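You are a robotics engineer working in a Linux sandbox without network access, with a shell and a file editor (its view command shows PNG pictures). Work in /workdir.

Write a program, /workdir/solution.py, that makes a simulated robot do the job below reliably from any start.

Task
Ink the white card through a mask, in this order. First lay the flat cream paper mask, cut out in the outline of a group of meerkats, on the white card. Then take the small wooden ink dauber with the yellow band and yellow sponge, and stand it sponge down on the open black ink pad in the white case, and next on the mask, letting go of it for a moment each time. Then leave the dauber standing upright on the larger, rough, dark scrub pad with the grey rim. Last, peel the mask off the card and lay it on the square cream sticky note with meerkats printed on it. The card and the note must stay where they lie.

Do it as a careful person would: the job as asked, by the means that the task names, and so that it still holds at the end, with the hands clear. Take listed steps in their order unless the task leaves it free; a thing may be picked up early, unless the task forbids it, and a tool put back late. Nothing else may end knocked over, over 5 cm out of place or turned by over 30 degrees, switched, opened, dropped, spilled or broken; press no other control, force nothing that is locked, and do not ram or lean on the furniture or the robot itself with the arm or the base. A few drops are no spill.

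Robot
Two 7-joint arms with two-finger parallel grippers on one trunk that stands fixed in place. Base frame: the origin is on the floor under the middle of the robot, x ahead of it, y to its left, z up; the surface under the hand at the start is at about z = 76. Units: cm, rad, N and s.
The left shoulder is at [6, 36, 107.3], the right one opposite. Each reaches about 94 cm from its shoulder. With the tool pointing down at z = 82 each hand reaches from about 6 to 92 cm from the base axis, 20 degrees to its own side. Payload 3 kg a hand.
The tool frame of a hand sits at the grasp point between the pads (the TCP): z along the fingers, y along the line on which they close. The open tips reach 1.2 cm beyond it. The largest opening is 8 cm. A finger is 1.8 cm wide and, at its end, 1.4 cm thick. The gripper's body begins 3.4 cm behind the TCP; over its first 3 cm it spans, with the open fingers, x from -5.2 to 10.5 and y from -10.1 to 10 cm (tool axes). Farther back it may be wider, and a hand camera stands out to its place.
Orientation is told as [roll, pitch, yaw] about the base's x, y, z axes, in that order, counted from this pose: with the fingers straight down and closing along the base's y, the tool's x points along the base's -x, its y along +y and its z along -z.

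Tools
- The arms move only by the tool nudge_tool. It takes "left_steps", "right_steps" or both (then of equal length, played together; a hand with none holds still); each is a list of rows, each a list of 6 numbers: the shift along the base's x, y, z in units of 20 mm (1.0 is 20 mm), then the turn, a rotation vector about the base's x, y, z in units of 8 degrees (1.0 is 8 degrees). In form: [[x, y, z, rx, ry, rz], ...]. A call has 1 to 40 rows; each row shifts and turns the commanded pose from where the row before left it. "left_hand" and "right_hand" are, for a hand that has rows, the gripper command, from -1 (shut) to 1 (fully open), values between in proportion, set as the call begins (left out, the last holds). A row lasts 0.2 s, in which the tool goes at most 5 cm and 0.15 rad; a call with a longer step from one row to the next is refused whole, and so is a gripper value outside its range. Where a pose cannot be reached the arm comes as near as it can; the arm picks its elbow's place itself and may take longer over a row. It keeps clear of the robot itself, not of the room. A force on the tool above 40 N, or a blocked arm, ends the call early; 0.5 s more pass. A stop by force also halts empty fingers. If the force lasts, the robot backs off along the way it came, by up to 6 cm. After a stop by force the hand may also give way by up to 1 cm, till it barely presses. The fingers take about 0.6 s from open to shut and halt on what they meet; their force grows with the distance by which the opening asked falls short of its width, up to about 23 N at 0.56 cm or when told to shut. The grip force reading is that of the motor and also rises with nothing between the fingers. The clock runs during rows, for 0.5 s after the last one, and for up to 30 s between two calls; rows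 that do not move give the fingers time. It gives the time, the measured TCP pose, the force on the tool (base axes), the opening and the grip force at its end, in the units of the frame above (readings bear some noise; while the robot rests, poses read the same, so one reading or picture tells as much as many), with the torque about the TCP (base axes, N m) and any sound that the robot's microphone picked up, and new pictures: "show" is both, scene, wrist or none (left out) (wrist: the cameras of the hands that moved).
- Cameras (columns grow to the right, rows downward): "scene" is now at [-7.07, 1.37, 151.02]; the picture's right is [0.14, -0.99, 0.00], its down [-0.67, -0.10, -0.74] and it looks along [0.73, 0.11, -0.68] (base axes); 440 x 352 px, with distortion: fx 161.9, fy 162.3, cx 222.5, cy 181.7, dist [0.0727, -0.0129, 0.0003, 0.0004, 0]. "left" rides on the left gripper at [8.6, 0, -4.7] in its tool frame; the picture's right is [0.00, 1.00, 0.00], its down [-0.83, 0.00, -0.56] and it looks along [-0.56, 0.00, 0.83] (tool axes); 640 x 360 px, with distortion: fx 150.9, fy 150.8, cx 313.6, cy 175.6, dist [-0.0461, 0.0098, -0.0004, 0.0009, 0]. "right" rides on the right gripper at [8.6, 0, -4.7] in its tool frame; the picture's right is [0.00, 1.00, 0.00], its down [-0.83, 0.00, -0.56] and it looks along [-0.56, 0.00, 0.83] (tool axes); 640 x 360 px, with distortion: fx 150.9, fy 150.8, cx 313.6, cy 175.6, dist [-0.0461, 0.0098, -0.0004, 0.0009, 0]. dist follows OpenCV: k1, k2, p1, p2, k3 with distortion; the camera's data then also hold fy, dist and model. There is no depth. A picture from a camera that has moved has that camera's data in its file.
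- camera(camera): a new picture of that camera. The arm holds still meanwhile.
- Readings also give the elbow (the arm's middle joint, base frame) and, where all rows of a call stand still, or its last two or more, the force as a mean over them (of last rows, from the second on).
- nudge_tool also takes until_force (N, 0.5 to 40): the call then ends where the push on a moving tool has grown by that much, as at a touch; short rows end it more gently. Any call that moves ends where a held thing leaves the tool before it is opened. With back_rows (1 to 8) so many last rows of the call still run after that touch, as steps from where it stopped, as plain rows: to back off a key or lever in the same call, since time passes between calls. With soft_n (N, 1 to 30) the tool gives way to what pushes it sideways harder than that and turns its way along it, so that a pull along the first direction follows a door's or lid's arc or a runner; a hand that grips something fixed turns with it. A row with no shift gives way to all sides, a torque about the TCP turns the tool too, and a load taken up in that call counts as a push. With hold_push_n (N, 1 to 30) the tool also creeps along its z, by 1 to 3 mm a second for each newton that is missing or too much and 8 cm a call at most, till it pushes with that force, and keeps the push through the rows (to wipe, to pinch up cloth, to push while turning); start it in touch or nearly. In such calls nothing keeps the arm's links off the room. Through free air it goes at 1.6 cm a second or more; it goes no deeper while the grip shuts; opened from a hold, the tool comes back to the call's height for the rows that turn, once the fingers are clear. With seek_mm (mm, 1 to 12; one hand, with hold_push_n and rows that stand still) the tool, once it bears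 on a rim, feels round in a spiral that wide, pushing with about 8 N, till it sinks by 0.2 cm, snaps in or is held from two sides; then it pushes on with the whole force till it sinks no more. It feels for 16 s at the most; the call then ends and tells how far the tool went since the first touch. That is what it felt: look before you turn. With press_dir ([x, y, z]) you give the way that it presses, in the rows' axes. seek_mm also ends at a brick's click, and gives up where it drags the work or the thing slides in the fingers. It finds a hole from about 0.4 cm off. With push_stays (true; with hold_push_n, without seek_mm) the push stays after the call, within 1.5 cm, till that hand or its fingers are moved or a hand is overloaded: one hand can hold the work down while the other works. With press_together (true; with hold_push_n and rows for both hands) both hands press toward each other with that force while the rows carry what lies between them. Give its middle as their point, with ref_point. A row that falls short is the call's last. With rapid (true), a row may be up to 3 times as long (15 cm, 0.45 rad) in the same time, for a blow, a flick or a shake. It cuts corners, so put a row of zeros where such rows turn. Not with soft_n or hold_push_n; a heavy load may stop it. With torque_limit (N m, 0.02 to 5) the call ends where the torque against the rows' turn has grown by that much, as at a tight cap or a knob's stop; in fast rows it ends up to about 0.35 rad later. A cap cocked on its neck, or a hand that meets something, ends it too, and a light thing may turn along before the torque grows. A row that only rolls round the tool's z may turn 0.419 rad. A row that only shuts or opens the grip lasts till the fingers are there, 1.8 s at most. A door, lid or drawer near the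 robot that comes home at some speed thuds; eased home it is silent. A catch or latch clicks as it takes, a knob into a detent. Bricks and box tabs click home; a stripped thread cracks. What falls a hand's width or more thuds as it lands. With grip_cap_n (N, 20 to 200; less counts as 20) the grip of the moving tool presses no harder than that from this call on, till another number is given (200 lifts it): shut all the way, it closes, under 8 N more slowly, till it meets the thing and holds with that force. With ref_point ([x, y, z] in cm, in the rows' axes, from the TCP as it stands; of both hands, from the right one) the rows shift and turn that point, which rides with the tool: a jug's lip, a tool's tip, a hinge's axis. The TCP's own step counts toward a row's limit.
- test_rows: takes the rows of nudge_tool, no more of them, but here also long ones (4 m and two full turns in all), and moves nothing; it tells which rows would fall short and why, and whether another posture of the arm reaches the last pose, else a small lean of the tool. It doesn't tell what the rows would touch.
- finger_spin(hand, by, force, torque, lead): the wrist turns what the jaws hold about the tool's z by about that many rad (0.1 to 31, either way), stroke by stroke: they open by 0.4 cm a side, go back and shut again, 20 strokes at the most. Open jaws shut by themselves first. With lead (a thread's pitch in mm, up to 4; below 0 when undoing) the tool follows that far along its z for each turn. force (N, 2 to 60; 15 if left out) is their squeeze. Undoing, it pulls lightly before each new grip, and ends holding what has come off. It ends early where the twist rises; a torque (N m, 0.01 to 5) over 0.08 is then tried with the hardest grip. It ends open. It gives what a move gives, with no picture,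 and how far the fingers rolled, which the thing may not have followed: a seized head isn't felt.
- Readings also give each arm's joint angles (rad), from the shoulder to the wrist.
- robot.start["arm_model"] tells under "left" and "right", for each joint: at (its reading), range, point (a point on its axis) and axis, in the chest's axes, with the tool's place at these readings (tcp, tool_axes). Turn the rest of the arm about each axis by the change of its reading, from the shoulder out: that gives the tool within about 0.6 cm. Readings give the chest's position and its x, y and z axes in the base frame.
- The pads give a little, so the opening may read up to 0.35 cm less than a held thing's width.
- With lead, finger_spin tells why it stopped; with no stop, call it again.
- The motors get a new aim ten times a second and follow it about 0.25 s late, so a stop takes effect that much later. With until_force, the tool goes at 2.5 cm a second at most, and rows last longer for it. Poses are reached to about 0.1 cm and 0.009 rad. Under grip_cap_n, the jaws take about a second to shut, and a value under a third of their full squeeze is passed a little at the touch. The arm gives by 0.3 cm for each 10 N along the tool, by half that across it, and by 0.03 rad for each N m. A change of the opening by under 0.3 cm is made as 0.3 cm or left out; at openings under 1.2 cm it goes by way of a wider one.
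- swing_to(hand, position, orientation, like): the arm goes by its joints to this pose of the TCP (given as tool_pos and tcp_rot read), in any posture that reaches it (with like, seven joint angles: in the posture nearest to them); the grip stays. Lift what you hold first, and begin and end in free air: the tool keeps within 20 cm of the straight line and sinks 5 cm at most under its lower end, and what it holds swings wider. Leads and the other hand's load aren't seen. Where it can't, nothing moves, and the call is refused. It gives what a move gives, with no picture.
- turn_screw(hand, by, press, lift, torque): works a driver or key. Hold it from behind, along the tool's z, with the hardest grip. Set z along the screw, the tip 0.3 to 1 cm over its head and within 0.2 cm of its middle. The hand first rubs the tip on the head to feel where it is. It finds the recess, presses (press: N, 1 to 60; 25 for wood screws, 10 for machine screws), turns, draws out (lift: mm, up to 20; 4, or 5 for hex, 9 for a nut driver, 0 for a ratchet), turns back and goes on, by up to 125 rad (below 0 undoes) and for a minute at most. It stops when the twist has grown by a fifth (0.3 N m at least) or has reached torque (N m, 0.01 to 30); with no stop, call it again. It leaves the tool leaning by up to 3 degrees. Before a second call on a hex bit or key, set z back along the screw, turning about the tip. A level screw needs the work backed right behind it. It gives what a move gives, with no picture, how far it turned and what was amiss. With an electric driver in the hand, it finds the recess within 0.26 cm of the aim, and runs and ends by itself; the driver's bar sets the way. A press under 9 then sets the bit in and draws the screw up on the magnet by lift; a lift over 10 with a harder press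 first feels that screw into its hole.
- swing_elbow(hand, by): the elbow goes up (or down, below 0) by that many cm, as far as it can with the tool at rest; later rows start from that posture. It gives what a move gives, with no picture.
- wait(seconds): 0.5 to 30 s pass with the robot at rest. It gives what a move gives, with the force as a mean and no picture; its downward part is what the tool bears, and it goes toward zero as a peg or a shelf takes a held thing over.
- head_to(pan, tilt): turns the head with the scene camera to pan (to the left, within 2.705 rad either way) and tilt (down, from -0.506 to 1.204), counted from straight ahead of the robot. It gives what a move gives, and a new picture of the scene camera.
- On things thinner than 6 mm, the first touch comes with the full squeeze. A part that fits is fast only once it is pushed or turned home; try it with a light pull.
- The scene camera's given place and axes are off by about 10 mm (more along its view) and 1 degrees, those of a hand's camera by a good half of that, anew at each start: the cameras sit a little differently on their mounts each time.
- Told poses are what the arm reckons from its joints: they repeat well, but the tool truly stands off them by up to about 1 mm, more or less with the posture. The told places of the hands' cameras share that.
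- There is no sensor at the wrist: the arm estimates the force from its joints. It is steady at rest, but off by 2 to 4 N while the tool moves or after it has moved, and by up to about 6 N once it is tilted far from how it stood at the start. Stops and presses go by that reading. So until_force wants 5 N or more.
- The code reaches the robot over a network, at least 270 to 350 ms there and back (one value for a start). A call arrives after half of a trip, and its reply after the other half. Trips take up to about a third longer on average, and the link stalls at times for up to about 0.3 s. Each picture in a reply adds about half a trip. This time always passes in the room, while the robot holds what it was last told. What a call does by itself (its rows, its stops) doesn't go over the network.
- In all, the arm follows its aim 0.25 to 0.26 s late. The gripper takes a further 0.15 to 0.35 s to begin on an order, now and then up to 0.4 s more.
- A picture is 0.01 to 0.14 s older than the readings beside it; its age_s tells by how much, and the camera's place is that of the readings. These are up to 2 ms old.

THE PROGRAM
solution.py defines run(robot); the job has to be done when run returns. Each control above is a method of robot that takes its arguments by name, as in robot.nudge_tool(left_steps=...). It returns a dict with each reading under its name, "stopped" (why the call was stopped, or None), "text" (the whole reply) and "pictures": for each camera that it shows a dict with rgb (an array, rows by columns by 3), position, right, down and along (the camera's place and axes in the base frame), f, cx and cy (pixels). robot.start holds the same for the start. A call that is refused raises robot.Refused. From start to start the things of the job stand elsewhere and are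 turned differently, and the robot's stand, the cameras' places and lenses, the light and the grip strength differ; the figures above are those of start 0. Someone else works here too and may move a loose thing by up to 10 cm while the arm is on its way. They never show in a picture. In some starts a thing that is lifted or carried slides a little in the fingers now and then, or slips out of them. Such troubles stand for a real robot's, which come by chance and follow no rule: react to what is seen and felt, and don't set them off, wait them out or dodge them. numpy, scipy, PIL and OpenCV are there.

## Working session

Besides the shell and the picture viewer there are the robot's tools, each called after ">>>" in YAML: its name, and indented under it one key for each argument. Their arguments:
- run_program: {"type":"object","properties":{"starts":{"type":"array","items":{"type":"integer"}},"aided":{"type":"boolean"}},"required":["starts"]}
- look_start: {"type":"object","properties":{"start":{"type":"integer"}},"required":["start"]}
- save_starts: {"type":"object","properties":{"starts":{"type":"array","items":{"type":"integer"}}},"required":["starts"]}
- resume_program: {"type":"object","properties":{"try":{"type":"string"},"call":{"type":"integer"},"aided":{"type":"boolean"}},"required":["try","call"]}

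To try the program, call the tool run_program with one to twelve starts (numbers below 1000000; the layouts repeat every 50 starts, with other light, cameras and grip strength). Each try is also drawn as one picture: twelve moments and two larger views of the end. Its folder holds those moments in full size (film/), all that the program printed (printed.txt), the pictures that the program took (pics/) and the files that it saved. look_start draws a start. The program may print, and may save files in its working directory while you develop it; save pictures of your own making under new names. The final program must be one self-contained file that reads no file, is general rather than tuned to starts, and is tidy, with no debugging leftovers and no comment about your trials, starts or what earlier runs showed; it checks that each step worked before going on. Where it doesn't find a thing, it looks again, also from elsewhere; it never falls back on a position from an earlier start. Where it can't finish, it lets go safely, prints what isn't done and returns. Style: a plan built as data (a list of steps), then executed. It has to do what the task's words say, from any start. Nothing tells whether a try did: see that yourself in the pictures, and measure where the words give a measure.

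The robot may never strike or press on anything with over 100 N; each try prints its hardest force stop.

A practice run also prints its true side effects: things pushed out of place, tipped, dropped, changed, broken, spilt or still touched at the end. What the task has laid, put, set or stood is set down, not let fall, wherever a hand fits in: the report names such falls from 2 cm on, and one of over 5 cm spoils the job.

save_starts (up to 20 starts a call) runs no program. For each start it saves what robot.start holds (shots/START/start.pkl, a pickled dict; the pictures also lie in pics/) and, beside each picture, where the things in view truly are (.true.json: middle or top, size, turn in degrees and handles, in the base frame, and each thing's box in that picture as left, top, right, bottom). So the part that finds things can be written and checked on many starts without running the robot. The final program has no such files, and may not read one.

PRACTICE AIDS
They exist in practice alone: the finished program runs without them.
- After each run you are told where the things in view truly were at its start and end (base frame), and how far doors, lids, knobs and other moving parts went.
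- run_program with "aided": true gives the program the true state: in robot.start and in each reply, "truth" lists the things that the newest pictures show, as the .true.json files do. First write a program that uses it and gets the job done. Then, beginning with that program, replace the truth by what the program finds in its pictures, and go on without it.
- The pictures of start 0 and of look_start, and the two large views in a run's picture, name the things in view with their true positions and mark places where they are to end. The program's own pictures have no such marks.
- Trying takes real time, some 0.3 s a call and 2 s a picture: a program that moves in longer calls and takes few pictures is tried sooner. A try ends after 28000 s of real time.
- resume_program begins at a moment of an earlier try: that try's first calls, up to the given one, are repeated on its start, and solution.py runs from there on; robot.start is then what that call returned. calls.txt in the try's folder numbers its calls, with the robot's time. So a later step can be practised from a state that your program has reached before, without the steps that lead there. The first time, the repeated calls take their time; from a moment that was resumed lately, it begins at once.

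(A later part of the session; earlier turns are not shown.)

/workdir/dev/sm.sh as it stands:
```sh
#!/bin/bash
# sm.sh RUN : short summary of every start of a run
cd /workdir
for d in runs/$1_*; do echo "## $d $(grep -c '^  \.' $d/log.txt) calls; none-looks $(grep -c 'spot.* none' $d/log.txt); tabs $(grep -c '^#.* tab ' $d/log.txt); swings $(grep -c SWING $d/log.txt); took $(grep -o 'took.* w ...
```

>>> run_program:
  starts: [123,125,129,131,132,133,134,135]
  aided: true

```text
start 123: the program ran to its end; ended at 663 s after 333 calls; force stops 0; side effects: none; picture: runs/103_start123/film.png
truly, at the start (base frame, cm): flat meerkat mask middle [46.4, -5.0, 76.0], its own corners [[45.0, -1.6, 76.0], [45.0, -8.4, 76.0], [48.9, -6.2, 76.0], [49.1, -5.1, 76.0]], 100% lying open; white stamped card middle [60.9, 0.5, 76.3], its own corners [[55.8, 6.9, 76.3], [55.8, -5.8, 76.3], [66.0, -5.8, 76.3], [66.0, 6.9, 76.3]], 100% lying open; yellow ink dauber middle [34.5, -18.1, 78.5], turned 111.0 degrees; black ink pad middle [74.3, -21.2, 77.7], turned -84.0 degrees; stamp scrub pad middle [55.5, 25.1, 76.7], turned 177.0 degrees; stamped sticky note middle [58.8, -14.3, 76.5], its own corners [[55.0, -10.5, 76.3], [55.0, -18.1, 76.3], [62.6, -18.1, 76.8], [62.5, -10.5, 76.8]], 100% lying open; ink pad lid middle [74.3, -21.2, 76.7], turned -84.0 degrees; cream card middle [56.5, -51.0, 76.0], its own corners [[52.5, -46.0, 76.0], [53.1, -56.4, 76.0], [60.5, -56.1, 76.0], [59.9, -45.6, 76.0]], 100% lying open; grid paper pad middle [66.7, -7.1, 76.1], turned -90.0 degrees; lid of the red ink pad middle [69.7, -50.0, 77.7], turned to -0.0 degrees (shut 0.0, open 170.0); red ink pad middle [70.0, -50.0, 76.7], turned -90.0 degrees; meerkat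 stamp middle [74.1, 4.4, 78.3], turned -87.0 degrees; large acrylic block middle [74.8, 3.9, 77.1], turned -86.0 degrees; blue cap middle [76.0, 38.0, 77.6], turned -90.0 degrees; blue ink cube middle [76.0, 38.0, 76.8], turned -90.0 degrees
truly, at the end (base frame, cm): flat meerkat mask middle [58.2, -14.3, 76.5], its own corners [[56.7, -11.0, 76.3], [57.1, -17.8, 76.3], [59.7, -15.4, 77.4], [59.7, -14.3, 77.4]], 100% lying open; white stamped card middle [61.2, 0.5, 76.3], its own corners [[56.1, 6.8, 76.3], [56.1, -5.9, 76.3], [66.3, -5.8, 76.3], [66.2, 6.9, 76.3]], 100% lying open; yellow ink dauber middle [55.4, 25.2, 79.9], turned 115.0 degrees; black ink pad middle [74.4, -21.1, 77.7], turned -84.0 degrees; stamp scrub pad middle [55.5, 25.1, 76.7], turned 177.0 degrees; stamped sticky note middle [58.8, -14.3, 76.3], its own corners [[55.0, -10.5, 76.3], [55.1, -18.1, 76.3], [62.6, -18.1, 76.3], [62.6, -10.5, 76.3]], 100% lying open; cream card middle [56.5, -51.0, 76.0], its own corners [[52.5, -46.0, 76.0], [53.1, -56.4, 76.0], [60.5, -56.1, 76.0], [59.9, -45.6, 76.0]], 100% lying open; lid of the red ink pad middle [69.7, -50.0, 77.7], turned to -0.0 degrees (shut 0.0, open 170.0); red ink pad middle [70.0, -50.0, 76.7], turned -90.0 degrees; blue card middle [56.0, -65.0, 76.0], its own corners [[52.7, -59.5, 76.0], [51.9, -70.0, 76.0], [59.3, -70.5, 76.0], [60.0, -60.0, 76.0]], 100% lying open; red cap middle [74.0, 45.0, 77.6], turned -90.0 degrees; red ink cube middle [74.0, 45.0, 76.8], turned -90.0 degrees; blue cap middle [76.0, 38.0, 77.6], turned -90.0 degrees; blue ink cube middle [76.0, 38.0, 76.8], turned -90.0 degrees; stamping press middle [65.5, 65.0, 77.3], turned -90.0 degrees; ink pad lid middle [74.4, -21.2, 76.7], turned -84.0 degrees
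truly, parts that move: lid of the red ink pad turns from 0 (shut) to 170 (open) degrees: -0 at the start, -0 to -0 on the way, -0 at the end; lid of the blue ink pad turns from 0 (shut) to 170 (open) degrees: -0 at the start, -0 to -0 on the way, -0 at the end

start 125: the program ran to its end; ended at 528 s after 260 calls; force stops 0; side effects: none; picture: runs/103_start125/film.png
truly, at the start (base frame, cm): flat meerkat mask middle [41.4, 5.0, 76.0], its own corners [[40.0, 8.4, 76.0], [40.0, 1.6, 76.0], [43.9, 3.8, 76.0], [44.1, 4.9, 76.0]], 100% lying open; white stamped card middle [55.9, 10.5, 76.3], its own corners [[50.8, 16.9, 76.3], [50.8, 4.2, 76.3], [61.0, 4.2, 76.3], [61.0, 16.9, 76.3]], 100% lying open; yellow ink dauber middle [51.1, -24.9, 78.5], turned 2.0 degrees; black ink pad middle [69.3, -11.2, 77.7], turned -84.0 degrees; stamp scrub pad middle [24.6, 10.2, 76.7], turned -85.0 degrees; stamped sticky note middle [53.8, -4.3, 76.5], its own corners [[50.0, -0.5, 76.3], [50.0, -8.1, 76.3], [57.6, -8.1, 76.8], [57.5, -0.5, 76.8]], 100% lying open; meerkat stamp middle [69.1, 14.4, 78.3], turned -87.0 degrees; large acrylic block middle [69.8, 13.9, 77.1], turned -86.0 degrees; ink pad lid middle [69.3, -11.2, 76.7], turned -84.0 degrees; grid paper pad middle [61.7, 2.9, 76.1], turned -90.0 degrees; cream card middle [51.5, -41.0, 76.0], its own corners [[47.5, -36.0, 76.0], [48.1, -46.4, 76.0], [55.5, -46.1, 76.0], [54.9, -35.6, 76.0]], 100% lying open; lid of the red ink pad middle [64.7, -40.0, 77.7], turned to -0.0 degrees (shut 0.0, open 170.0); red ink pad middle [65.0, -40.0, 76.7], turned -90.0 degrees; small acrylic block middle [87.0, 25.0, 76.8], turned -95.0 degrees; long acrylic block middle [88.0, 11.0, 76.8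], turned -87.0 degrees; wooden sun stamp middle [82.5, -37.0, 77.2], turned -86.0 degrees
truly, at the end (base frame, cm): flat meerkat mask middle [53.5, -4.3, 76.5], its own corners [[52.0, -0.9, 76.3], [52.3, -7.7, 76.3], [54.6, -5.4, 77.7], [54.5, -4.3, 77.7]], 100% lying open; white stamped card middle [56.2, 10.6, 76.3], its own corners [[51.1, 16.9, 76.3], [51.2, 4.2, 76.3], [61.3, 4.3, 76.3], [61.2, 17.0, 76.3]], 100% lying open; yellow ink dauber middle [24.8, 10.4, 79.9], turned 6.0 degrees; black ink pad middle [69.2, -11.1, 77.7], turned -84.0 degrees; stamp scrub pad middle [24.6, 10.2, 76.7], turned -85.0 degrees; stamped sticky note middle [53.8, -4.3, 76.3], its own corners [[50.0, -0.5, 76.3], [50.1, -8.1, 76.3], [57.6, -8.1, 76.3], [57.6, -0.5, 76.3]], 100% lying open; cream card middle [51.5, -41.0, 76.0], its own corners [[47.5, -36.0, 76.0], [48.1, -46.4, 76.0], [55.5, -46.1, 76.0], [54.9, -35.6, 76.0]], 100% lying open; blue card middle [51.0, -55.0, 76.0], its own corners [[47.7, -49.5, 76.0], [46.9, -60.0, 76.0], [54.3, -60.5, 76.0], [55.0, -50.0, 76.0]], 100% lying open; lid of the red ink pad middle [64.7, -40.0, 77.7], turned to -0.0 degrees (shut 0.0, open 170.0); red ink pad middle [65.0, -40.0, 76.7], turned -90.0 degrees; lid of the blue ink pad middle [64.7, -55.0, 77.7], turned to -0.0 degrees (shut 0.0, open 170.0); blue ink pad middle [65.0, -55.0, 76.7], turned -90.0 degrees; blue cap middle [71.0, 48.0, 77.6], turned -90.0 degrees; blue ink cube middle [71.0, 48.0, 76.8], turned -90.0 degrees; red cap middle [69.0, 55.0, 77.6], turned -90.0 degrees; red ink cube middle [69.0, 55.0, 76.8], turned -90.0 degrees
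truly, parts that move: lid of the red ink pad turns from 0 (shut) to 170 (open) degrees: -0 at the start, -0 to -0 on the way, -0 at the end; lid of the blue ink pad turns from 0 (shut) to 170 (open) degrees: -0 at the start, -0 to -0 on the way, -0 at the end

start 129: the program ran to its end; ended at 535 s after 260 calls; force stops 0; side effects: none; picture: runs/103_start129/film.png
truly, at the start (base frame, cm): flat meerkat mask middle [41.4, 0.0, 76.0], its own corners [[40.0, 3.4, 76.0], [40.0, -3.4, 76.0], [43.9, -1.2, 76.0], [44.1, -0.1, 76.0]], 100% lying open; white stamped card middle [55.9, 5.5, 76.3], its own corners [[50.8, 11.9, 76.3], [50.8, -0.8, 76.3], [61.0, -0.8, 76.3], [61.0, 11.9, 76.3]], 100% lying open; yellow ink dauber middle [36.6, -27.5, 78.5], turned 51.0 degrees; black ink pad middle [69.3, -16.2, 77.7], turned -84.0 degrees; stamp scrub pad middle [54.8, 36.4, 76.7], turned -31.0 degrees; stamped sticky note middle [53.8, -9.3, 76.5], its own corners [[50.0, -5.5, 76.3], [50.0, -13.1, 76.3], [57.6, -13.1, 76.8], [57.5, -5.5, 76.8]], 100% lying open; ink pad lid middle [69.3, -16.2, 76.7], turned -84.0 degrees; lid of the red ink pad middle [64.7, -45.0, 77.7], turned to -0.0 degrees (shut 0.0, open 170.0); red ink pad middle [65.0, -45.0, 76.7], turned -90.0 degrees; meerkat stamp middle [69.1, 9.4, 78.3], turned -87.0 degrees; cream card middle [51.5, -46.0, 76.0], its own corners [[47.5, -41.0, 76.0], [48.1, -51.4, 76.0], [55.5, -51.1, 76.0], [54.9, -40.6, 76.0]], 100% lying open; large acrylic block middle [69.8, 8.9, 77.1], turned -86.0 degrees; wooden sun stamp middle [82.5, -42.0, 77.2], turned -86.0 degrees; grid paper pad middle [61.7, -2.1, 76.1], turned -90.0 degrees; birthday cling stamp middle [87.5, -23.0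, 76.2], turned -88.0 degrees; star cling stamp middle [87.6, -13.5, 76.2], turned -100.0 degrees
truly, at the end (base frame, cm): flat meerkat mask middle [53.3, -9.4, 76.5], its own corners [[51.9, -6.0, 76.3], [52.1, -12.8, 76.3], [54.5, -10.5, 77.6], [54.4, -9.4, 77.5]], 100% lying open; white stamped card middle [56.1, 5.5, 76.3], its own corners [[51.0, 11.9, 76.3], [51.0, -0.8, 76.3], [61.2, -0.8, 76.3], [61.2, 11.9, 76.3]], 100% lying open; yellow ink dauber middle [54.9, 36.5, 79.9], turned 46.0 degrees; black ink pad middle [69.5, -16.2, 77.7], turned -84.0 degrees; stamp scrub pad middle [54.8, 36.4, 76.7], turned -31.0 degrees; stamped sticky note middle [53.9, -9.3, 76.3], its own corners [[50.1, -5.5, 76.3], [50.1, -13.1, 76.3], [57.7, -13.1, 76.3], [57.6, -5.5, 76.3]], 100% lying open; cream card middle [51.5, -46.0, 76.0], its own corners [[47.5, -41.0, 76.0], [48.1, -51.4, 76.0], [55.5, -51.1, 76.0], [54.9, -40.6, 76.0]], 100% lying open; lid of the red ink pad middle [64.7, -45.0, 77.7], turned to -0.0 degrees (shut 0.0, open 170.0); red ink pad middle [65.0, -45.0, 76.7], turned -90.0 degrees; blue card middle [51.0, -60.0, 76.0], its own corners [[47.7, -54.5, 76.0], [46.9, -65.0, 76.0], [54.3, -65.5, 76.0], [55.0, -55.0, 76.0]], 100% lying open; blue cap middle [71.0, 43.0, 77.6], turned -90.0 degrees; red cap middle [69.0, 50.0, 77.6], turned -90.0 degrees; blue ink cube middle [71.0, 43.0, 76.8], turned -90.0 degrees; red ink cube middle [69.0, 50.0, 76.8], turned -90.0 degrees; lid of the blue ink pad middle [64.7, -60.0, 77.7], turned to -0.0 degrees (shut 0.0, open 170.0); blue ink pad middle [65.0, -60.0, 76.7], turned -90.0 degrees
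truly, parts that move: lid of the red ink pad turns from 0 (shut) to 170 (open) degrees: -0 at the start, -0 to -0 on the way, -0 at the end; lid of the blue ink pad turns from 0 (shut) to 170 (open) degrees: -0 at the start, -0 to -0 on the way, -0 at the end

start 131: the program ran to its end; ended at 781 s after 375 calls; force stops 1, the hardest at 40 N; side effects: none; picture: runs/103_start131/film.png
truly, at the start (base frame, cm): flat meerkat mask middle [41.4, 5.0, 76.0], its own corners [[40.0, 8.4, 76.0], [40.0, 1.6, 76.0], [43.9, 3.8, 76.0], [44.1, 4.9, 76.0]], 100% lying open; white stamped card middle [55.9, 10.5, 76.3], its own corners [[50.8, 16.9, 76.3], [50.8, 4.2, 76.3], [61.0, 4.2, 76.3], [61.0, 16.9, 76.3]], 100% lying open; yellow ink dauber middle [32.7, -3.3, 78.5], turned -128.0 degrees; black ink pad middle [69.3, -11.2, 77.7], turned -84.0 degrees; stamp scrub pad middle [30.1, 20.6, 76.7], turned -82.0 degrees; stamped sticky note middle [53.8, -4.3, 76.5], its own corners [[50.0, -0.5, 76.3], [50.0, -8.1, 76.3], [57.6, -8.1, 76.8], [57.5, -0.5, 76.8]], 100% lying open; meerkat stamp middle [69.1, 14.4, 78.3], turned -87.0 degrees; large acrylic block middle [69.8, 13.9, 77.1], turned -86.0 degrees; grid paper pad middle [61.7, 2.9, 76.1], turned -90.0 degrees; ink pad lid middle [69.3, -11.2, 76.7], turned -84.0 degrees; blue cap middle [71.0, 48.0, 77.6], turned -90.0 degrees; lid of the red ink pad middle [64.7, -40.0, 77.7], turned to -0.0 degrees (shut 0.0, open 170.0); blue ink cube middle [71.0, 48.0, 76.8], turned -90.0 degrees; red ink pad middle [65.0, -40.0, 76.7], turned -90.0 degrees; small acrylic block middle [87.0, 25.0, 76.8], turned -95.0 degrees; cream card middle [51.5, -41.0, 76.0], its own corners [[47.5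, -36.0, 76.0], [48.1, -46.4, 76.0], [55.5, -46.1, 76.0], [54.9, -35.6, 76.0]], 100% lying open
truly, at the end (base frame, cm): flat meerkat mask middle [53.3, -4.2, 76.5], its own corners [[51.7, -0.9, 76.3], [52.2, -7.7, 76.3], [54.5, -5.2, 77.5], [54.5, -4.1, 77.4]], 100% lying open; white stamped card middle [56.1, 10.6, 76.3], its own corners [[51.1, 17.0, 76.3], [51.0, 4.3, 76.3], [61.2, 4.3, 76.3], [61.2, 17.0, 76.3]], 100% lying open; yellow ink dauber middle [29.7, 21.1, 79.9], turned 128.0 degrees; black ink pad middle [69.5, -11.1, 77.7], turned -84.0 degrees; stamp scrub pad middle [30.1, 20.6, 76.7], turned -82.0 degrees; stamped sticky note middle [53.9, -4.2, 76.3], its own corners [[50.1, -0.5, 76.3], [50.1, -8.1, 76.3], [57.7, -8.0, 76.3], [57.6, -0.4, 76.3]], 100% lying open; cream card middle [51.5, -41.0, 76.0], its own corners [[47.5, -36.0, 76.0], [48.1, -46.4, 76.0], [55.5, -46.1, 76.0], [54.9, -35.6, 76.0]], 100% lying open; blue card middle [51.0, -55.0, 76.0], its own corners [[47.7, -49.5, 76.0], [46.9, -60.0, 76.0], [54.3, -60.5, 76.0], [55.0, -50.0, 76.0]], 100% lying open; lid of the red ink pad middle [64.7, -40.0, 77.7], turned to -0.0 degrees (shut 0.0, open 170.0); red ink pad middle [65.0, -40.0, 76.7], turned -90.0 degrees; lid of the blue ink pad middle [64.7, -55.0, 77.7], turned to -0.0 degrees (shut 0.0, open 170.0); blue ink pad middle [65.0, -55.0, 76.7], turned -90.0 degrees; blue cap middle [71.0, 48.0, 77.6], turned -90.0 degrees; blue ink cube middle [71.0, 48.0, 76.8], turned -90.0 degrees; red cap middle [69.0, 55.0, 77.6], turned -90.0 degrees; red ink cube middle [69.0, 55.0, 76.8], turned -90.0 degrees
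truly, parts that move: lid of the red ink pad turns from 0 (shut) to 170 (open) degrees: -0 at the start, -0 to -0 on the way, -0 at the end; lid of the blue ink pad turns from 0 (shut) to 170 (open) degrees: -0 at the start, -0 to -0 on the way, -0 at the end
leave the dauber on the scrub pad: the dauber slipped out of the fingers
leave the dauber on the scrub pad: the dauber slipped out of the fingers

start 132: the program ran to its end; ended at 683 s after 317 calls; force stops 0; side effects: none; picture: runs/103_start132/film.png
truly, at the start (base frame, cm): flat meerkat mask middle [41.4, -5.0, 76.0], its own corners [[40.0, -1.6, 76.0], [40.0, -8.4, 76.0], [43.9, -6.2, 76.0], [44.1, -5.1, 76.0]], 100% lying open; white stamped card middle [55.9, 0.5, 76.3], its own corners [[50.8, 6.9, 76.3], [50.8, -5.8, 76.3], [61.0, -5.8, 76.3], [61.0, 6.9, 76.3]], 100% lying open; yellow ink dauber middle [22.7, -33.1, 78.5], turned -174.0 degrees; black ink pad middle [69.3, -21.2, 77.7], turned -84.0 degrees; stamp scrub pad middle [27.0, 18.6, 76.7], turned 50.0 degrees; stamped sticky note middle [53.8, -14.3, 76.5], its own corners [[50.0, -10.5, 76.3], [50.0, -18.1, 76.3], [57.6, -18.1, 76.8], [57.5, -10.5, 76.8]], 100% lying open; meerkat stamp middle [69.1, 4.4, 78.3], turned -87.0 degrees; large acrylic block middle [69.8, 3.9, 77.1], turned -86.0 degrees; grid paper pad middle [61.7, -7.1, 76.1], turned -90.0 degrees; cream card middle [51.5, -51.0, 76.0], its own corners [[47.5, -46.0, 76.0], [48.1, -56.4, 76.0], [55.5, -56.1, 76.0], [54.9, -45.6, 76.0]], 100% lying open; small acrylic block middle [87.0, 15.0, 76.8], turned -95.0 degrees; lid of the red ink pad middle [64.7, -50.0, 77.7], turned to -0.0 degrees (shut 0.0, open 170.0); ink pad lid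 middle [69.3, -21.2, 76.7], turned -84.0 degrees; red ink pad middle [65.0, -50.0, 76.7], turned -90.0 degrees; blue cap middle [71.0, 38.0, 77.6], turned -90.0 degrees; long acrylic block middle [88.0, 1.0, 76.8], turned -87.0 degrees
truly, at the end (base frame, cm): flat meerkat mask middle [53.3, -14.3, 76.5], its own corners [[51.8, -11.0, 76.3], [52.2, -17.7, 76.3], [54.3, -15.4, 77.6], [54.2, -14.3, 77.5]], 100% lying open; white stamped card middle [56.0, 0.5, 76.3], its own corners [[50.9, 6.8, 76.3], [50.9, -5.9, 76.3], [61.1, -5.9, 76.3], [61.1, 6.8, 76.3]], 100% lying open; yellow ink dauber middle [26.9, 18.6, 79.9], turned -43.0 degrees; black ink pad middle [69.3, -21.2, 77.7], turned -84.0 degrees; stamp scrub pad middle [27.0, 18.6, 76.7], turned 50.0 degrees; stamped sticky note middle [53.8, -14.3, 76.3], its own corners [[50.0, -10.5, 76.3], [50.1, -18.1, 76.3], [57.6, -18.1, 76.3], [57.6, -10.5, 76.3]], 100% lying open; cream card middle [51.5, -51.0, 76.0], its own corners [[47.5, -46.0, 76.0], [48.1, -56.4, 76.0], [55.5, -56.1, 76.0], [54.9, -45.6, 76.0]], 100% lying open; lid of the red ink pad middle [64.7, -50.0, 77.7], turned to -0.0 degrees (shut 0.0, open 170.0); red ink pad middle [65.0, -50.0, 76.7], turned -90.0 degrees; red cap middle [69.0, 45.0, 77.6], turned -90.0 degrees; red ink cube middle [69.0, 45.0, 76.8], turned -90.0 degrees; blue cap middle [71.0, 38.0, 77.6], turned -90.0 degrees; blue ink cube middle [71.0, 38.0, 76.8], turned -90.0 degrees; blue card middle [51.0, -65.0, 76.0], its own corners [[47.7, -59.5, 76.0], [46.9, -70.0, 76.0], [54.3, -70.5, 76.0], [55.0, -60.0, 76.0]], 100% lying open; ink pad lid middle [69.3, -21.2, 76.7], turned -84.0 degrees; stamping press middle [60.5, 65.0, 77.3], turned -90.0 degrees
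truly, parts that move: lid of the red ink pad turns from 0 (shut) to 170 (open) degrees: -0 at the start, -0 to -0 on the way, -0 at the end; lid of the stamping press turns from 0 (shut) to 112 (open) degrees: 112 at the start, 112 to 112 on the way, 112 at the end; lid of the blue ink pad turns from 0 (shut) to 170 (open) degrees: -0 at the start, -0 to -0 on the way, -0 at the end

start 133: the program ran to its end; ended at 714 s after 339 calls; force stops 0; side effects: none; picture: runs/103_start133/film.png
truly, at the start (base frame, cm): flat meerkat mask middle [46.4, -15.0, 76.0], its own corners [[45.0, -11.6, 76.0], [45.0, -18.4, 76.0], [48.9, -16.2, 76.0], [49.1, -15.1, 76.0]], 100% lying open; white stamped card middle [60.9, -9.5, 76.3], its own corners [[55.8, -3.1, 76.3], [55.8, -15.8, 76.3], [66.0, -15.8, 76.3], [66.0, -3.1, 76.3]], 100% lying open; yellow ink dauber middle [41.0, -13.4, 78.5], turned -47.0 degrees; black ink pad middle [74.3, -31.2, 77.7], turned -84.0 degrees; stamp scrub pad middle [29.9, 23.4, 76.7], turned -11.0 degrees; stamped sticky note middle [58.8, -24.3, 76.5], its own corners [[55.0, -20.5, 76.3], [55.0, -28.1, 76.3], [62.6, -28.1, 76.8], [62.5, -20.5, 76.8]], 100% lying open; meerkat stamp middle [74.1, -5.6, 78.3], turned -87.0 degrees; blue cap middle [76.0, 28.0, 77.6], turned -90.0 degrees; large acrylic block middle [74.8, -6.1, 77.1], turned -86.0 degrees; blue ink cube middle [76.0, 28.0, 76.8], turned -90.0 degrees; red cap middle [74.0, 35.0, 77.6], turned -90.0 degrees; red ink cube middle [74.0, 35.0, 76.8], turned -90.0 degrees; grid paper pad middle [66.7, -17.1, 76.1], turned -90.0 degrees; small acrylic block middle [92.0, 5.0, 76.8], turned -95.0 degrees; ink pad lid middle [74.3, -31.2, 76.7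], turned -84.0 degrees; cream card middle [56.5, -61.0, 76.0], its own corners [[52.5, -56.0, 76.0], [53.1, -66.4, 76.0], [60.5, -66.1, 76.0], [59.9, -55.6, 76.0]], 100% lying open
truly, at the end (base frame, cm): flat meerkat mask middle [58.3, -24.5, 76.4], its own corners [[56.8, -21.1, 76.3], [57.1, -27.9, 76.3], [59.7, -25.6, 77.2], [59.6, -24.5, 77.2]], 100% lying open; white stamped card middle [61.1, -9.5, 76.3], its own corners [[56.0, -3.1, 76.3], [56.0, -15.8, 76.3], [66.2, -15.8, 76.3], [66.2, -3.1, 76.3]], 100% lying open; yellow ink dauber middle [29.6, 23.6, 79.9], turned 60.0 degrees; black ink pad middle [74.4, -31.2, 77.7], turned -84.0 degrees; stamp scrub pad middle [29.9, 23.4, 76.7], turned -11.0 degrees; stamped sticky note middle [58.8, -24.3, 76.3], its own corners [[55.0, -20.5, 76.3], [55.1, -28.1, 76.3], [62.6, -28.1, 76.3], [62.6, -20.5, 76.3]], 100% lying open; disc magnet middle [56.3, 48.6, 77.4], turned -90.0 degrees; disc magnet middle [59.0, 48.6, 77.4], turned -90.0 degrees; cream card middle [56.5, -61.0, 76.0], its own corners [[52.5, -56.0, 76.0], [53.1, -66.4, 76.0], [60.5, -66.1, 76.0], [59.9, -55.6, 76.0]], 100% lying open; stamping press middle [65.5, 55.0, 77.3], turned -90.0 degrees; red cap middle [74.0, 35.0, 77.6], turned -90.0 degrees; red ink cube middle [74.0, 35.0, 76.8], turned -90.0 degrees; grid paper pad middle [66.7, -17.1, 76.1], turned -90.0 degrees; balloon stamp middle [76.2, 55.0, 87.3], turned -90.0 degrees; ink pad lid middle [74.3, -31.2, 76.7], turned -84.0 degrees; lid of the stamping press middle [76.9, 55.0, 87.6], turned to 112.0 degrees (shut 0.0, open 112.0)
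truly, parts that move: lid of the stamping press turns from 0 (shut) to 112 (open) degrees: 112 at the start, 112 to 112 on the way, 112 at the end; lid of the red ink pad turns from 0 (shut) to 170 (open) degrees: -0 at the start, -0 to -0 on the way, -0 at the end
leave the dauber on the scrub pad: the dauber slipped out of the fingers

start 134: the program ran to its end; ended at 605 s after 299 calls; force stops 0; side effects: none; picture: runs/103_start134/film.png
truly, at the start (base frame, cm): flat meerkat mask middle [41.4, 0.0, 76.0], its own corners [[40.0, 3.4, 76.0], [40.0, -3.4, 76.0], [43.9, -1.2, 76.0], [44.1, -0.1, 76.0]], 100% lying open; white stamped card middle [55.9, 5.6, 76.3], its own corners [[50.8, 11.9, 76.3], [50.8, -0.8, 76.3], [61.0, -0.8, 76.3], [61.0, 11.9, 76.3]], 100% lying open; yellow ink dauber middle [32.4, -6.6, 78.5], turned -81.0 degrees; black ink pad middle [69.3, -16.2, 77.7], turned -84.0 degrees; stamp scrub pad middle [24.5, 10.4, 76.6], turned -177.0 degrees; stamped sticky note middle [53.8, -9.3, 76.5], its own corners [[50.0, -5.5, 76.3], [50.0, -13.1, 76.3], [57.6, -13.0, 76.8], [57.5, -5.4, 76.8]], 100% lying open; cream card middle [51.5, -46.0, 76.0], its own corners [[47.5, -41.0, 76.0], [48.1, -51.4, 76.0], [55.5, -51.0, 76.0], [54.9, -40.6, 76.0]], 100% lying open; lid of the red ink pad middle [64.7, -45.0, 77.7], turned to -0.0 degrees (shut 0.0, open 170.0); red ink pad middle [65.0, -45.0, 76.7], turned -90.0 degrees; ink pad lid middle [69.3, -16.2, 76.7], turned -84.0 degrees; meerkat stamp middle [69.1, 9.4, 78.3], turned -87.0 degrees; large acrylic block middle [69.8, 8.9, 77.1], turned -86.0 degrees; blue card middle [51.0, -60.0, 76.0], its own corners [[47.7, -54.5, 76.0], [46.9, -65.0,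 76.0], [54.3, -65.5, 76.0], [55.1, -55.0, 76.0]], 100% lying open; lid of the blue ink pad middle [64.7, -60.0, 77.7], turned to -0.0 degrees (shut 0.0, open 170.0); blue ink pad middle [65.0, -60.0, 76.7], turned -90.0 degrees; wooden sun stamp middle [82.5, -42.0, 77.2], turned -86.0 degrees
truly, at the end (base frame, cm): flat meerkat mask middle [53.5, -9.1, 76.5], its own corners [[52.0, -5.8, 76.3], [52.4, -12.6, 76.3], [54.8, -10.2, 77.7], [54.8, -9.1, 77.7]], 100% lying open; white stamped card middle [56.0, 5.6, 76.3], its own corners [[50.9, 11.9, 76.3], [51.0, -0.8, 76.3], [61.2, -0.8, 76.3], [61.1, 11.9, 76.3]], 100% lying open; yellow ink dauber middle [24.7, 11.2, 79.9], turned -82.0 degrees; black ink pad middle [69.4, -16.1, 77.7], turned -84.0 degrees; stamp scrub pad middle [24.5, 10.4, 76.6], turned -177.0 degrees; stamped sticky note middle [53.8, -9.3, 76.3], its own corners [[50.0, -5.5, 76.3], [50.1, -13.1, 76.3], [57.6, -13.0, 76.3], [57.6, -5.4, 76.3]], 100% lying open; cream card middle [51.5, -46.0, 76.0], its own corners [[47.5, -41.0, 76.0], [48.1, -51.4, 76.0], [55.5, -51.0, 76.0], [54.9, -40.6, 76.0]], 100% lying open; lid of the red ink pad middle [64.7, -45.0, 77.7], turned to -0.0 degrees (shut 0.0, open 170.0); red ink pad middle [65.0, -45.0, 76.7], turned -90.0 degrees; blue card middle [51.0, -60.0, 76.0], its own corners [[47.7, -54.5, 76.0], [46.9, -65.0, 76.0], [54.3, -65.5, 76.0], [55.1, -55.0, 76.0]], 100% lying open; blue cap middle [71.0, 43.0, 77.6], turned -90.0 degrees; red cap middle [69.0, 50.0, 77.6], turned -90.0 degrees; blue ink cube middle [71.0, 43.0, 76.8], turned -90.0 degrees; red ink cube middle [69.0, 50.0, 76.8], turned -90.0 degrees; lid of the blue ink pad middle [64.7, -60.0, 77.7], turned to -0.0 degrees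 (shut 0.0, open 170.0); blue ink pad middle [65.0, -60.0, 76.7], turned -90.0 degrees
truly, parts that move: lid of the red ink pad turns from 0 (shut) to 170 (open) degrees: -0 at the start, -0 to -0 on the way, -0 at the end; lid of the blue ink pad turns from 0 (shut) to 170 (open) degrees: -0 at the start, -0 to -0 on the way, -0 at the end

start 135: the program ran to its end; ended at 561 s after 272 calls; force stops 0; side effects: none; picture: runs/103_start135/film.png
truly, at the start (base frame, cm): flat meerkat mask middle [51.4, 0.0, 76.0], its own corners [[50.0, 3.4, 76.0], [50.0, -3.4, 76.0], [53.9, -1.2, 76.0], [54.1, -0.1, 76.0]], 100% lying open; white stamped card middle [65.9, 5.6, 76.3], its own corners [[60.8, 11.9, 76.3], [60.8, -0.8, 76.3], [71.0, -0.8, 76.3], [71.0, 11.9, 76.3]], 100% lying open; yellow ink dauber middle [40.4, -8.3, 78.5], turned 92.0 degrees; black ink pad middle [79.3, -16.2, 77.7], turned -84.0 degrees; stamp scrub pad middle [36.8, 14.5, 76.7], turned -78.0 degrees; stamped sticky note middle [63.8, -9.3, 76.5], its own corners [[60.0, -5.5, 76.3], [60.0, -13.1, 76.3], [67.6, -13.0, 76.8], [67.5, -5.4, 76.8]], 100% lying open; cream card middle [61.5, -46.0, 76.0], its own corners [[57.5, -41.0, 76.0], [58.1, -51.4, 76.0], [65.5, -51.0, 76.0], [64.9, -40.6, 76.0]], 100% lying open; lid of the red ink pad middle [74.7, -45.0, 77.7], turned to -0.0 degrees (shut 0.0, open 170.0); red ink pad middle [75.0, -45.0, 76.7], turned -90.0 degrees; ink pad lid middle [79.3, -16.2, 76.7], turned -84.0 degrees; meerkat stamp middle [79.1, 9.4, 78.3], turned -87.0 degrees; large acrylic block middle [79.8, 8.9, 77.1], turned -86.0 degrees; grid paper pad middle [71.7, -2.1, 76.1], turned -90.0 degrees; blue cap middle [81.0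, 43.0, 77.6], turned -90.0 degrees; blue card middle [61.0, -60.0, 76.0], its own corners [[57.7, -54.5, 76.0], [56.9, -65.0, 76.0], [64.3, -65.5, 76.0], [65.1, -55.0, 76.0]], 100% lying open; blue ink cube middle [81.0, 43.0, 76.8], turned -90.0 degrees
truly, at the end (base frame, cm): flat meerkat mask middle [63.4, -9.4, 76.5], its own corners [[61.8, -6.1, 76.3], [62.3, -12.8, 76.3], [64.6, -10.3, 77.5], [64.6, -9.3, 77.3]], 100% lying open; white stamped card middle [66.2, 5.6, 76.3], its own corners [[61.1, 11.9, 76.3], [61.1, -0.8, 76.3], [71.3, -0.8, 76.3], [71.3, 11.9, 76.3]], 100% lying open; yellow ink dauber middle [36.9, 14.7, 79.9], turned 97.0 degrees; black ink pad middle [79.3, -16.1, 77.7], turned -84.0 degrees; stamp scrub pad middle [36.8, 14.5, 76.7], turned -78.0 degrees; stamped sticky note middle [63.8, -9.3, 76.3], its own corners [[60.0, -5.5, 76.3], [60.1, -13.1, 76.3], [67.6, -13.0, 76.3], [67.6, -5.4, 76.3]], 100% lying open; cream card middle [61.5, -46.0, 76.0], its own corners [[57.5, -41.0, 76.0], [58.1, -51.4, 76.0], [65.5, -51.0, 76.0], [64.9, -40.6, 76.0]], 100% lying open; blue card middle [61.0, -60.0, 76.0], its own corners [[57.7, -54.5, 76.0], [56.9, -65.0, 76.0], [64.3, -65.5, 76.0], [65.1, -55.0, 76.0]], 100% lying open; lid of the red ink pad middle [74.7, -45.0, 77.7], turned to -0.0 degrees (shut 0.0, open 170.0); red ink pad middle [75.0, -45.0, 76.7], turned -90.0 degrees; red cap middle [79.0, 50.0, 77.6], turned -90.0 degrees
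truly, parts that move: lid of the red ink pad turns from 0 (shut) to 170 (open) degrees: -0 at the start, -0 to -0 on the way, -0 at the end; lid of the blue ink pad turns from 0 (shut) to 170 (open) degrees: -0 at the start, -0 to -0 on the way, -0 at the end
```

```bash
cd /workdir; dev/sm.sh 103; python3 dev/chk.py 103
```

```text
## runs/103_start123 333 calls; none-looks 27; tabs 1; swings 0; took w0.09 w0.07 ; blot 0.68
## runs/103_start125 260 calls; none-looks 5; tabs 1; swings 0; took w0.10 w0.12 ; blot 0.66
## runs/103_start129 260 calls; none-looks 4; tabs 1; swings 0; took w0.08 w0.11 ; blot 0.54
## runs/103_start131 375 calls; none-looks 5; tabs 1; swings 7; took w0.07 w0.11 ; blot 0.69
!! leave the dauber on the scrub pad: the dauber slipped out of the fingers
!! leave the dauber on the scrub pad: the dauber slipped out of the fingers
  .236 t488 l40 [34.55,20.94,78.69] [-0.002,0.005,-0.199] F[-3,0,2] w3.38 g0 q[0.0,0.2,0.3,2.9,-0.5,0.1,0.7] e[19,33,137] STOP stopped in row 26 (left hand): the force on the tool passed its limit at 40 N (the readings are from after the st
## runs/103_start132 317 calls; none-looks 7; tabs 2; swings 8; took w0.08 w0.13 ; blot 0.70
## runs/103_start133 339 calls; none-looks 4; tabs 2; swings 7; took w0.07 w0.07 ; blot 0.67
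!! leave the dauber on the scrub pad: the dauber slipped out of the fingers
## runs/103_start134 299 calls; none-looks 5; tabs 2; swings 0; took w0.10 w0.13 ; blot 0.52
## runs/103_start135 272 calls; none-looks 2; tabs 1; swings 0; took w0.09 w0.13 ; blot 0.52
123 mask/card [-1.  -2.4] edge 0.6 | daub/mask [-0.2 -0.5] t0 | card 0.3/0 note 0.1/1 | mask/note [-0.6  0. ] edge 0.3 | scrub 0.1 t0 | side 4@25
125 mask/card [-0.9 -2.5] edge 0.5 | daub/mask [-0.5 -0.3] t0 | card 0.3/0 note 0.1/1 | mask/note [-0.3  0. ] edge 0.4 | scrub 0.3 t0 | side 4@191
129 mask/card [-0.9 -2.4] edge 0.5 | daub/mask [-0.5 -0.5] t0 | card 0.2/0 note 0.1/0 | mask/note [-0.6 -0.1] edge 0.3 | scrub 0.1 t0 | side 6@218
131 mask/card [-1.  -2.6] edge 0.3 | daub/mask [-0.3 -0.5] t0 | card 0.2/-0 note 0.1/0 | mask/note [-0.6  0. ] edge 0.3 | scrub 0.6 t0 | side 5@327
132 mask/card [-0.6 -2.4] edge 0.6 | daub/mask [-0.2 -0.5] t0 | card 0.1/0 note 0.1/1 | mask/note [-0.5  0. ] edge 0.4 | scrub 0.1 t0 | side 7@177
133 mask/card [-1.  -2.2] edge 0.8 | daub/mask [-0.3 -0.4] t0 | card 0.2/0 note 0.1/1 | mask/note [-0.5 -0.2] edge 0.2 | scrub 0.4 t0 | side 4@25
134 mask/card [-0.5 -2.4] edge 0.6 | daub/mask [-0.3 -0.3] t0 | card 0.2/0 note 0.1/1 | mask/note [-0.3  0.2] edge 0.3 | scrub 0.8 t1 | side 4@259
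135 mask/card [-1.1 -2.4] edge 0.6 | daub/mask [-0.4 -0.3] t0 | card 0.3/0 note 0.0/1 | mask/note [-0.4 -0.1] edge 0.3 | scrub 0.2 t0 | side 4@38
```

```bash
cd /workdir; grep -n -A75 'leave the dauber on the scrub pad$' runs/103_start131/log.txt | cut -c1-170 | sed -n '14,76p'
```

```text
237-#188 spot scrub pad none T[30.1,20.6,76.7] 
238-  .189 t392 l7 [38.07,21.98,100.02] [0.005,0.000,0.000] F[-1,1,0] w4.00 g0 q[0.2,-0.5,0.2,2.8,0.1,0.9,0.3] e[-3,36,139]  
239-  .190 t393 l1 [38.11,21.96,100.01] [0.007,0.002,0.000] F[-0,-0,1] w4.00 g0 q[0.2,-0.5,0.2,2.8,0.1,0.9,0.3] e[-3,36,139]  
240-#190 spot scrub pad [29.85,20.39,77.40] -82.0 s0.74 T[30.1,20.6,76.7] 
241-  .191 t399 l13 [33.52,14.43,84.86] [-0.002,0.005,-1.573] F[0,-0,1] w4.00 g0 q[0.5,-0.1,0.1,2.9,0.0,0.3,-0.9] e[11,32,139]  
242-  .192 t400 l2 [29.85,17.40,84.93] [0.004,-0.005,-1.569] F[-0,1,0] w4.00 g0 q[0.6,-0.2,0.1,3.0,0.1,0.3,-1.0] e[7,34,140]  
243-  .193 t402 l1 [29.88,17.41,84.95] [0.002,-0.003,-1.569] F[-1,0,-0] w4.00 g0 q[0.6,-0.2,0.1,3.0,0.1,0.3,-1.0] e[7,34,140]  
244-#193 spot scrub pad [30.20,20.84,77.40] -83.0 s0.78 T[30.1,20.6,76.7] 
245-  .194 t404 l2 [33.61,14.54,84.96] [-0.002,-0.002,-1.569] F[-2,1,1] w4.00 g0 q[0.5,-0.1,0.1,2.9,0.0,0.3,-0.9] e[11,32,139]  
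246-  .195 t406 l6 [54.85,7.53,84.83] [-0.004,-0.002,-1.569] F[-3,1,-0] w4.00 g0 q[0.4,0.4,0.1,2.2,-0.0,0.6,-1.0] e[24,27,133]  
247-  .196 t407 l1 [54.82,7.51,84.84] [0.002,-0.003,-1.569] F[-2,1,1] w4.00 g0 q[0.5,0.4,0.1,2.2,-0.0,0.6,-1.0] e[24,27,133]  
248-#196 spot dauber [54.82,7.62,76.33] 0.0 s0.95 T[54.8,7.5,78.9] tilt 0
249-  .197 t411 l13 [54.79,7.57,84.58] [-0.004,0.000,0.002] F[-1,0,0] w5.00 g0 q[0.7,0.4,-0.2,2.2,0.2,0.6,0.4] e[22,24,133]  
250-  .198 t414 l13 [54.86,7.47,84.18] [0.007,0.702,1.573] F[-1,0,1] w5.00 g0 q[0.4,0.4,0.0,2.2,1.3,0.6,0.9] e[24,27,133]  
251-  .199 t416 l2 [54.81,7.68,83.37] [-0.003,0.698,1.565] F[-1,1,2] w5.00 g0 q[0.5,0.4,-0.0,2.2,1.3,0.7,0.8] e[25,27,133]  
252-  .200 t417 l4 [54.80,7.67,83.37] [-0.003,0.698,1.565] F[-1,1,2] w5.00 g0 q[0.5,0.4,-0.0,2.2,1.3,0.7,0.8] e[25,27,133]  
253-  .201 t420 l10 [54.76,7.63,80.30] [-0.004,0.698,1.564] F[-2,1,2] w5.00 g0 q[0.4,0.5,-0.0,2.2,1.4,0.6,0.8] e[26,26,131]  
254-  .202 t422 l4 [54.77,7.63,80.31] [-0.003,0.698,1.566] F[-2,1,2] w2.59 g0 q[0.5,0.5,-0.0,2.2,1.4,0.6,0.8] e[26,26,131]  
255-  .203 t424 l4 [54.77,7.64,80.32] [-0.003,0.698,1.566] F[-2,2,2] w1.76 g26 q[0.5,0.5,-0.0,2.2,1.4,0.6,0.8] e[26,26,131]  
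256-#203 gripped w1.76
257-  .204 t426 l3 [54.75,7.69,84.17] [-0.004,0.698,1.564] F[-0,1,0] w1.76 g27 q[0.5,0.4,-0.0,2.2,1.3,0.7,0.8] e[24,27,133]  
258-  .205 t429 l13 [44.32,11.26,84.59] [-0.003,0.002,-0.004] F[-0,1,-1] w1.76 g27 q[0.7,0.2,-0.2,2.5,0.1,0.4,0.5] e[17,28,137]  
259-  .206 t433 l13 [34.04,15.02,84.83] [0.003,0.002,-1.562] F[-1,1,1] w1.76 g28 q[0.7,-0.1,-0.0,2.9,-0.0,0.3,-0.9] e[11,32,139]  
260-  .207 t434 l2 [30.20,17.90,84.86] [-0.003,-0.003,-1.577] F[-0,1,1] w1.76 g27 q[0.7,-0.2,-0.0,3.0,-0.0,0.3,-0.9] e[8,35,140]  
261-  .208 t435 l1 [30.22,17.88,84.87] [-0.002,-0.003,-1.579] F[0,0,0] w1.76 g27 q[0.7,-0.2,-0.0,3.0,-0.0,0.3,-0.9] e[8,35,140]  
262-#208 spot scrub pad [30.20,20.84,77.40] -83.0 s0.79 T[30.1,20.6,76.7] 
263-  .209 t437 l2 [34.01,15.06,84.87] [-0.002,-0.002,-1.579] F[-1,1,2] w1.76 g28 q[0.7,-0.1,-0.0,2.9,0.0,0.3,-0.9] e[11,32,139]  
264-  .210 t440 l10 [35.69,17.44,84.22] [-0.002,0.698,-0.562] F[-2,-2,1] w1.76 g27 q[0.7,0.3,-0.1,2.4,0.0,1.2,-0.0] e[19,27,136]  
265-  .211 t442 l3 [30.17,20.85,84.18] [0.005,0.700,-0.550] F[2,-3,1] w1.76 g0 q[0.7,0.1,-0.1,2.6,0.0,1.1,-0.0] e[16,29,138]  
266-  .212 t442 l2 [30.19,20.82,84.05] [0.005,0.700,-0.550] F[-0,-3,-0] w0.00 g22 q[0.7,0.1,-0.1,2.6,0.0,1.1,-0.0] e[16,29,137] STOP stopped in row 1 (left hand): the hel
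267-!! leave the dauber on the scrub pad: the dauber slipped out of the fingers
268-  .213 t444 l3 [30.17,20.86,87.18] [0.005,0.700,-0.550] F[-0,-1,0] w0.00 g21 q[0.7,0.0,-0.1,2.6,0.0,1.2,0.0] e[14,31,138]  
269-  .214 t445 l2 [35.65,17.39,87.23] [0.005,0.703,-0.550] F[-0,-2,1] w0.00 g21 q[0.7,0.2,-0.1,2.4,0.0,1.3,-0.0] e[18,28,137]  
270-  .215 t448 l10 [34.01,15.00,84.94] [0.000,0.000,-1.574] F[-2,1,-0] w0.00 g22 q[0.7,-0.1,-0.1,2.9,-0.0,0.3,-0.9] e[11,33,139]  
271-  .216 t449 l2 [30.17,17.84,84.86] [0.002,0.000,-1.571] F[-1,1,1] w0.00 g22 q[0.7,-0.2,-0.1,3.0,-0.0,0.3,-0.9] e[8,35,140]  
272-  .217 t450 l1 [30.17,17.84,84.86] [0.000,0.000,-1.571] F[-2,1,1] w0.00 g21 q[0.7,-0.2,-0.1,3.0,-0.0,0.3,-0.9] e[8,35,140]  
273-#217 spot scrub pad [30.20,20.84,77.40] -83.0 s0.76 T[30.1,20.6,76.7] 
274-  .218 t452 l2 [33.95,15.00,84.83] [-0.002,0.002,-1.571] F[-2,-1,2] w0.00 g21 q[0.7,-0.1,-0.1,2.9,-0.0,0.3,-0.9] e[11,32,139]  
275-  .219 t454 l2 [35.69,17.38,84.57] [0.000,0.000,-1.571] F[-1,-1,0] w0.00 g20 q[0.7,-0.1,-0.1,2.9,-0.0,0.3,-1.0] e[12,33,139]  
276-  .220 t457 l2 [30.59,20.57,84.54] [0.005,-0.009,-1.571] F[-0,-1,2] w0.00 g21 q[1.5,-0.4,-1.2,3.0,-0.9,0.4,-0.4] e[13,45,138]  
277-  .221 t458 l1 [30.57,20.60,84.54] [0.001,-0.007,-1.571] F[-1,-2,2] w0.00 g21 q[1.5,-0.4,-1.2,3.0,-0.9,0.4,-0.4] e[13,45,138]  
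278-#221 spot dauber [36.38,20.66,76.63] 349.0 s0.93 FALLEN T[36.1,20.7,77.8] tilt 117
279-  .222 t460 l2 [35.70,17.38,84.53] [0.000,-0.007,-1.571] F[-1,-1,2] w0.00 g21 q[1.9,-0.2,-1.5,2.9,-0.6,0.4,-0.6] e[15,39,138]  
280-  .223 t462 l5 [35.69,17.41,91.17] [0.001,-0.008,-1.569] F[-1,1,2] w0.00 g21 q[1.5,-0.5,-1.1,2.8,-0.7,0.7,-0.5] e[12,49,137]  
281-  .224 t465 lSWING [35.69,17.43,91.15] [0.000,-0.012,-1.567] F[-1,0,1] w0.00 g22 q[0.2,-0.3,0.5,2.9,0.3,0.6,-1.2] e[2,33,140]  
282-  .225 t466 l2 [37.25,20.26,85.15] [-0.002,0.003,-1.569] F[-2,-1,1] w0.00 g22 q[0.0,-0.1,0.5,2.9,0.1,0.3,-1.2] e[11,32,139]  
283-  .226 t468 l1 [37.26,20.26,85.14] [0.000,0.003,-1.569] F[-1,-0,1] w0.00 g21 q[0.0,-0.1,0.5,2.9,0.1,0.3,-1.2] e[11,32,139]  
284-#226 spot dauber [36.10,20.71,76.63] 349.0 s0.92 FALLEN T[36.1,20.7,77.8] tilt 117
285-  .227 t470 l2 [44.01,18.98,87.53] [-0.003,0.005,-1.576] F[-2,0,1] w0.00 g21 q[-0.0,0.0,0.4,2.7,-0.0,0.5,-1.1] e[14,33,139]  
286-  .228 t471 l1 [44.00,18.98,87.52] [0.000,0.003,-1.576] F[-2,0,1] w0.00 g21 q[-0.0,0.0,0.4,2.7,-0.0,0.5,-1.1] e[14,33,139]  
287-  .229 t472 l2 [37.21,20.19,85.11] [0.004,-0.005,-1.567] F[-1,1,2] w0.00 g21 q[0.0,-0.1,0.5,2.9,0.1,0.3,-1.2] e[11,32,139]  
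288-  .230 t474 l2 [36.14,20.65,85.11] [-0.002,0.004,-1.576] F[0,0,0] w0.00 g21 q[0.1,-0.1,0.5,2.9,0.1,0.3,-1.2] e[10,32,139]  
289-  .231 t474 l1 [36.14,20.65,85.11] [-0.004,0.004,-1.576] F[0,0,0] w0.00 g20 q[0.1,-0.1,0.5,2.9,0.1,0.3,-1.2] e[10,32,139]  
290-#231 spot dauber [36.16,20.66,76.63] 349.0 s0.93 FALLEN T[36.1,20.7,77.8] tilt 117
291-  .232 t476 l2 [37.17,20.09,85.13] [-0.004,0.004,-1.576] F[-3,-1,-0] w3.38 g0 q[0.0,-0.1,0.5,2.9,0.1,0.3,-1.2] e[11,32,139]  
292-  .233 t480 l11 [36.89,19.78,84.22] [0.002,-0.004,-0.187] F[-2,1,1] w3.38 g0 q[-0.1,-0.0,0.6,2.9,0.1,0.3,0.2] e[12,32,139]  
293-  .234 t481 l2 [34.67,20.98,84.24] [0.000,-0.003,-0.190] F[1,0,0] w3.38 g0 q[-0.0,-0.1,0.6,3.0,0.2,0.3,0.1] e[9,32,140]  
294-  .235 t482 l2 [34.52,20.97,81.63] [-0.002,0.005,-0.199] F[-1,-0,2] w3.38 g0 q[-0.1,0.0,0.5,3.0,-0.0,0.2,0.3] e[14,32,139]  
295-  .236 t488 l40 [34.55,20.94,78.69] [-0.002,0.005,-0.199] F[-3,0,2] w3.38 g0 q[0.0,0.2,0.3,2.9,-0.5,0.1,0.7] e[19,33,137] STOP stopped in row 26 (left hand): the forc
296-  .237 t490 l2 [34.50,20.94,78.88] [-0.002,0.005,-0.199] F[-1,-1,1] w3.38 g0 q[0.0,0.2,0.3,2.9,-0.5,0.1,0.7] e[19,33,137]  
297-#237 straddle True 1.66
298-  .238 t492 l4 [34.51,20.94,78.88] [-0.002,0.005,-0.199] F[-1,-1,1] w2.59 g0 q[0.0,0.2,0.3,2.9,-0.5,0.1,0.7] e[19,33,137]  
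299-  .239 t494 l4 [34.51,20.94,78.88] [-0.002,0.005,-0.199] F[-1,-2,1] w1.98 g27 q[0.0,0.2,0.3,2.9,-0.5,0.1,0.7] e[19,33,137]  
```

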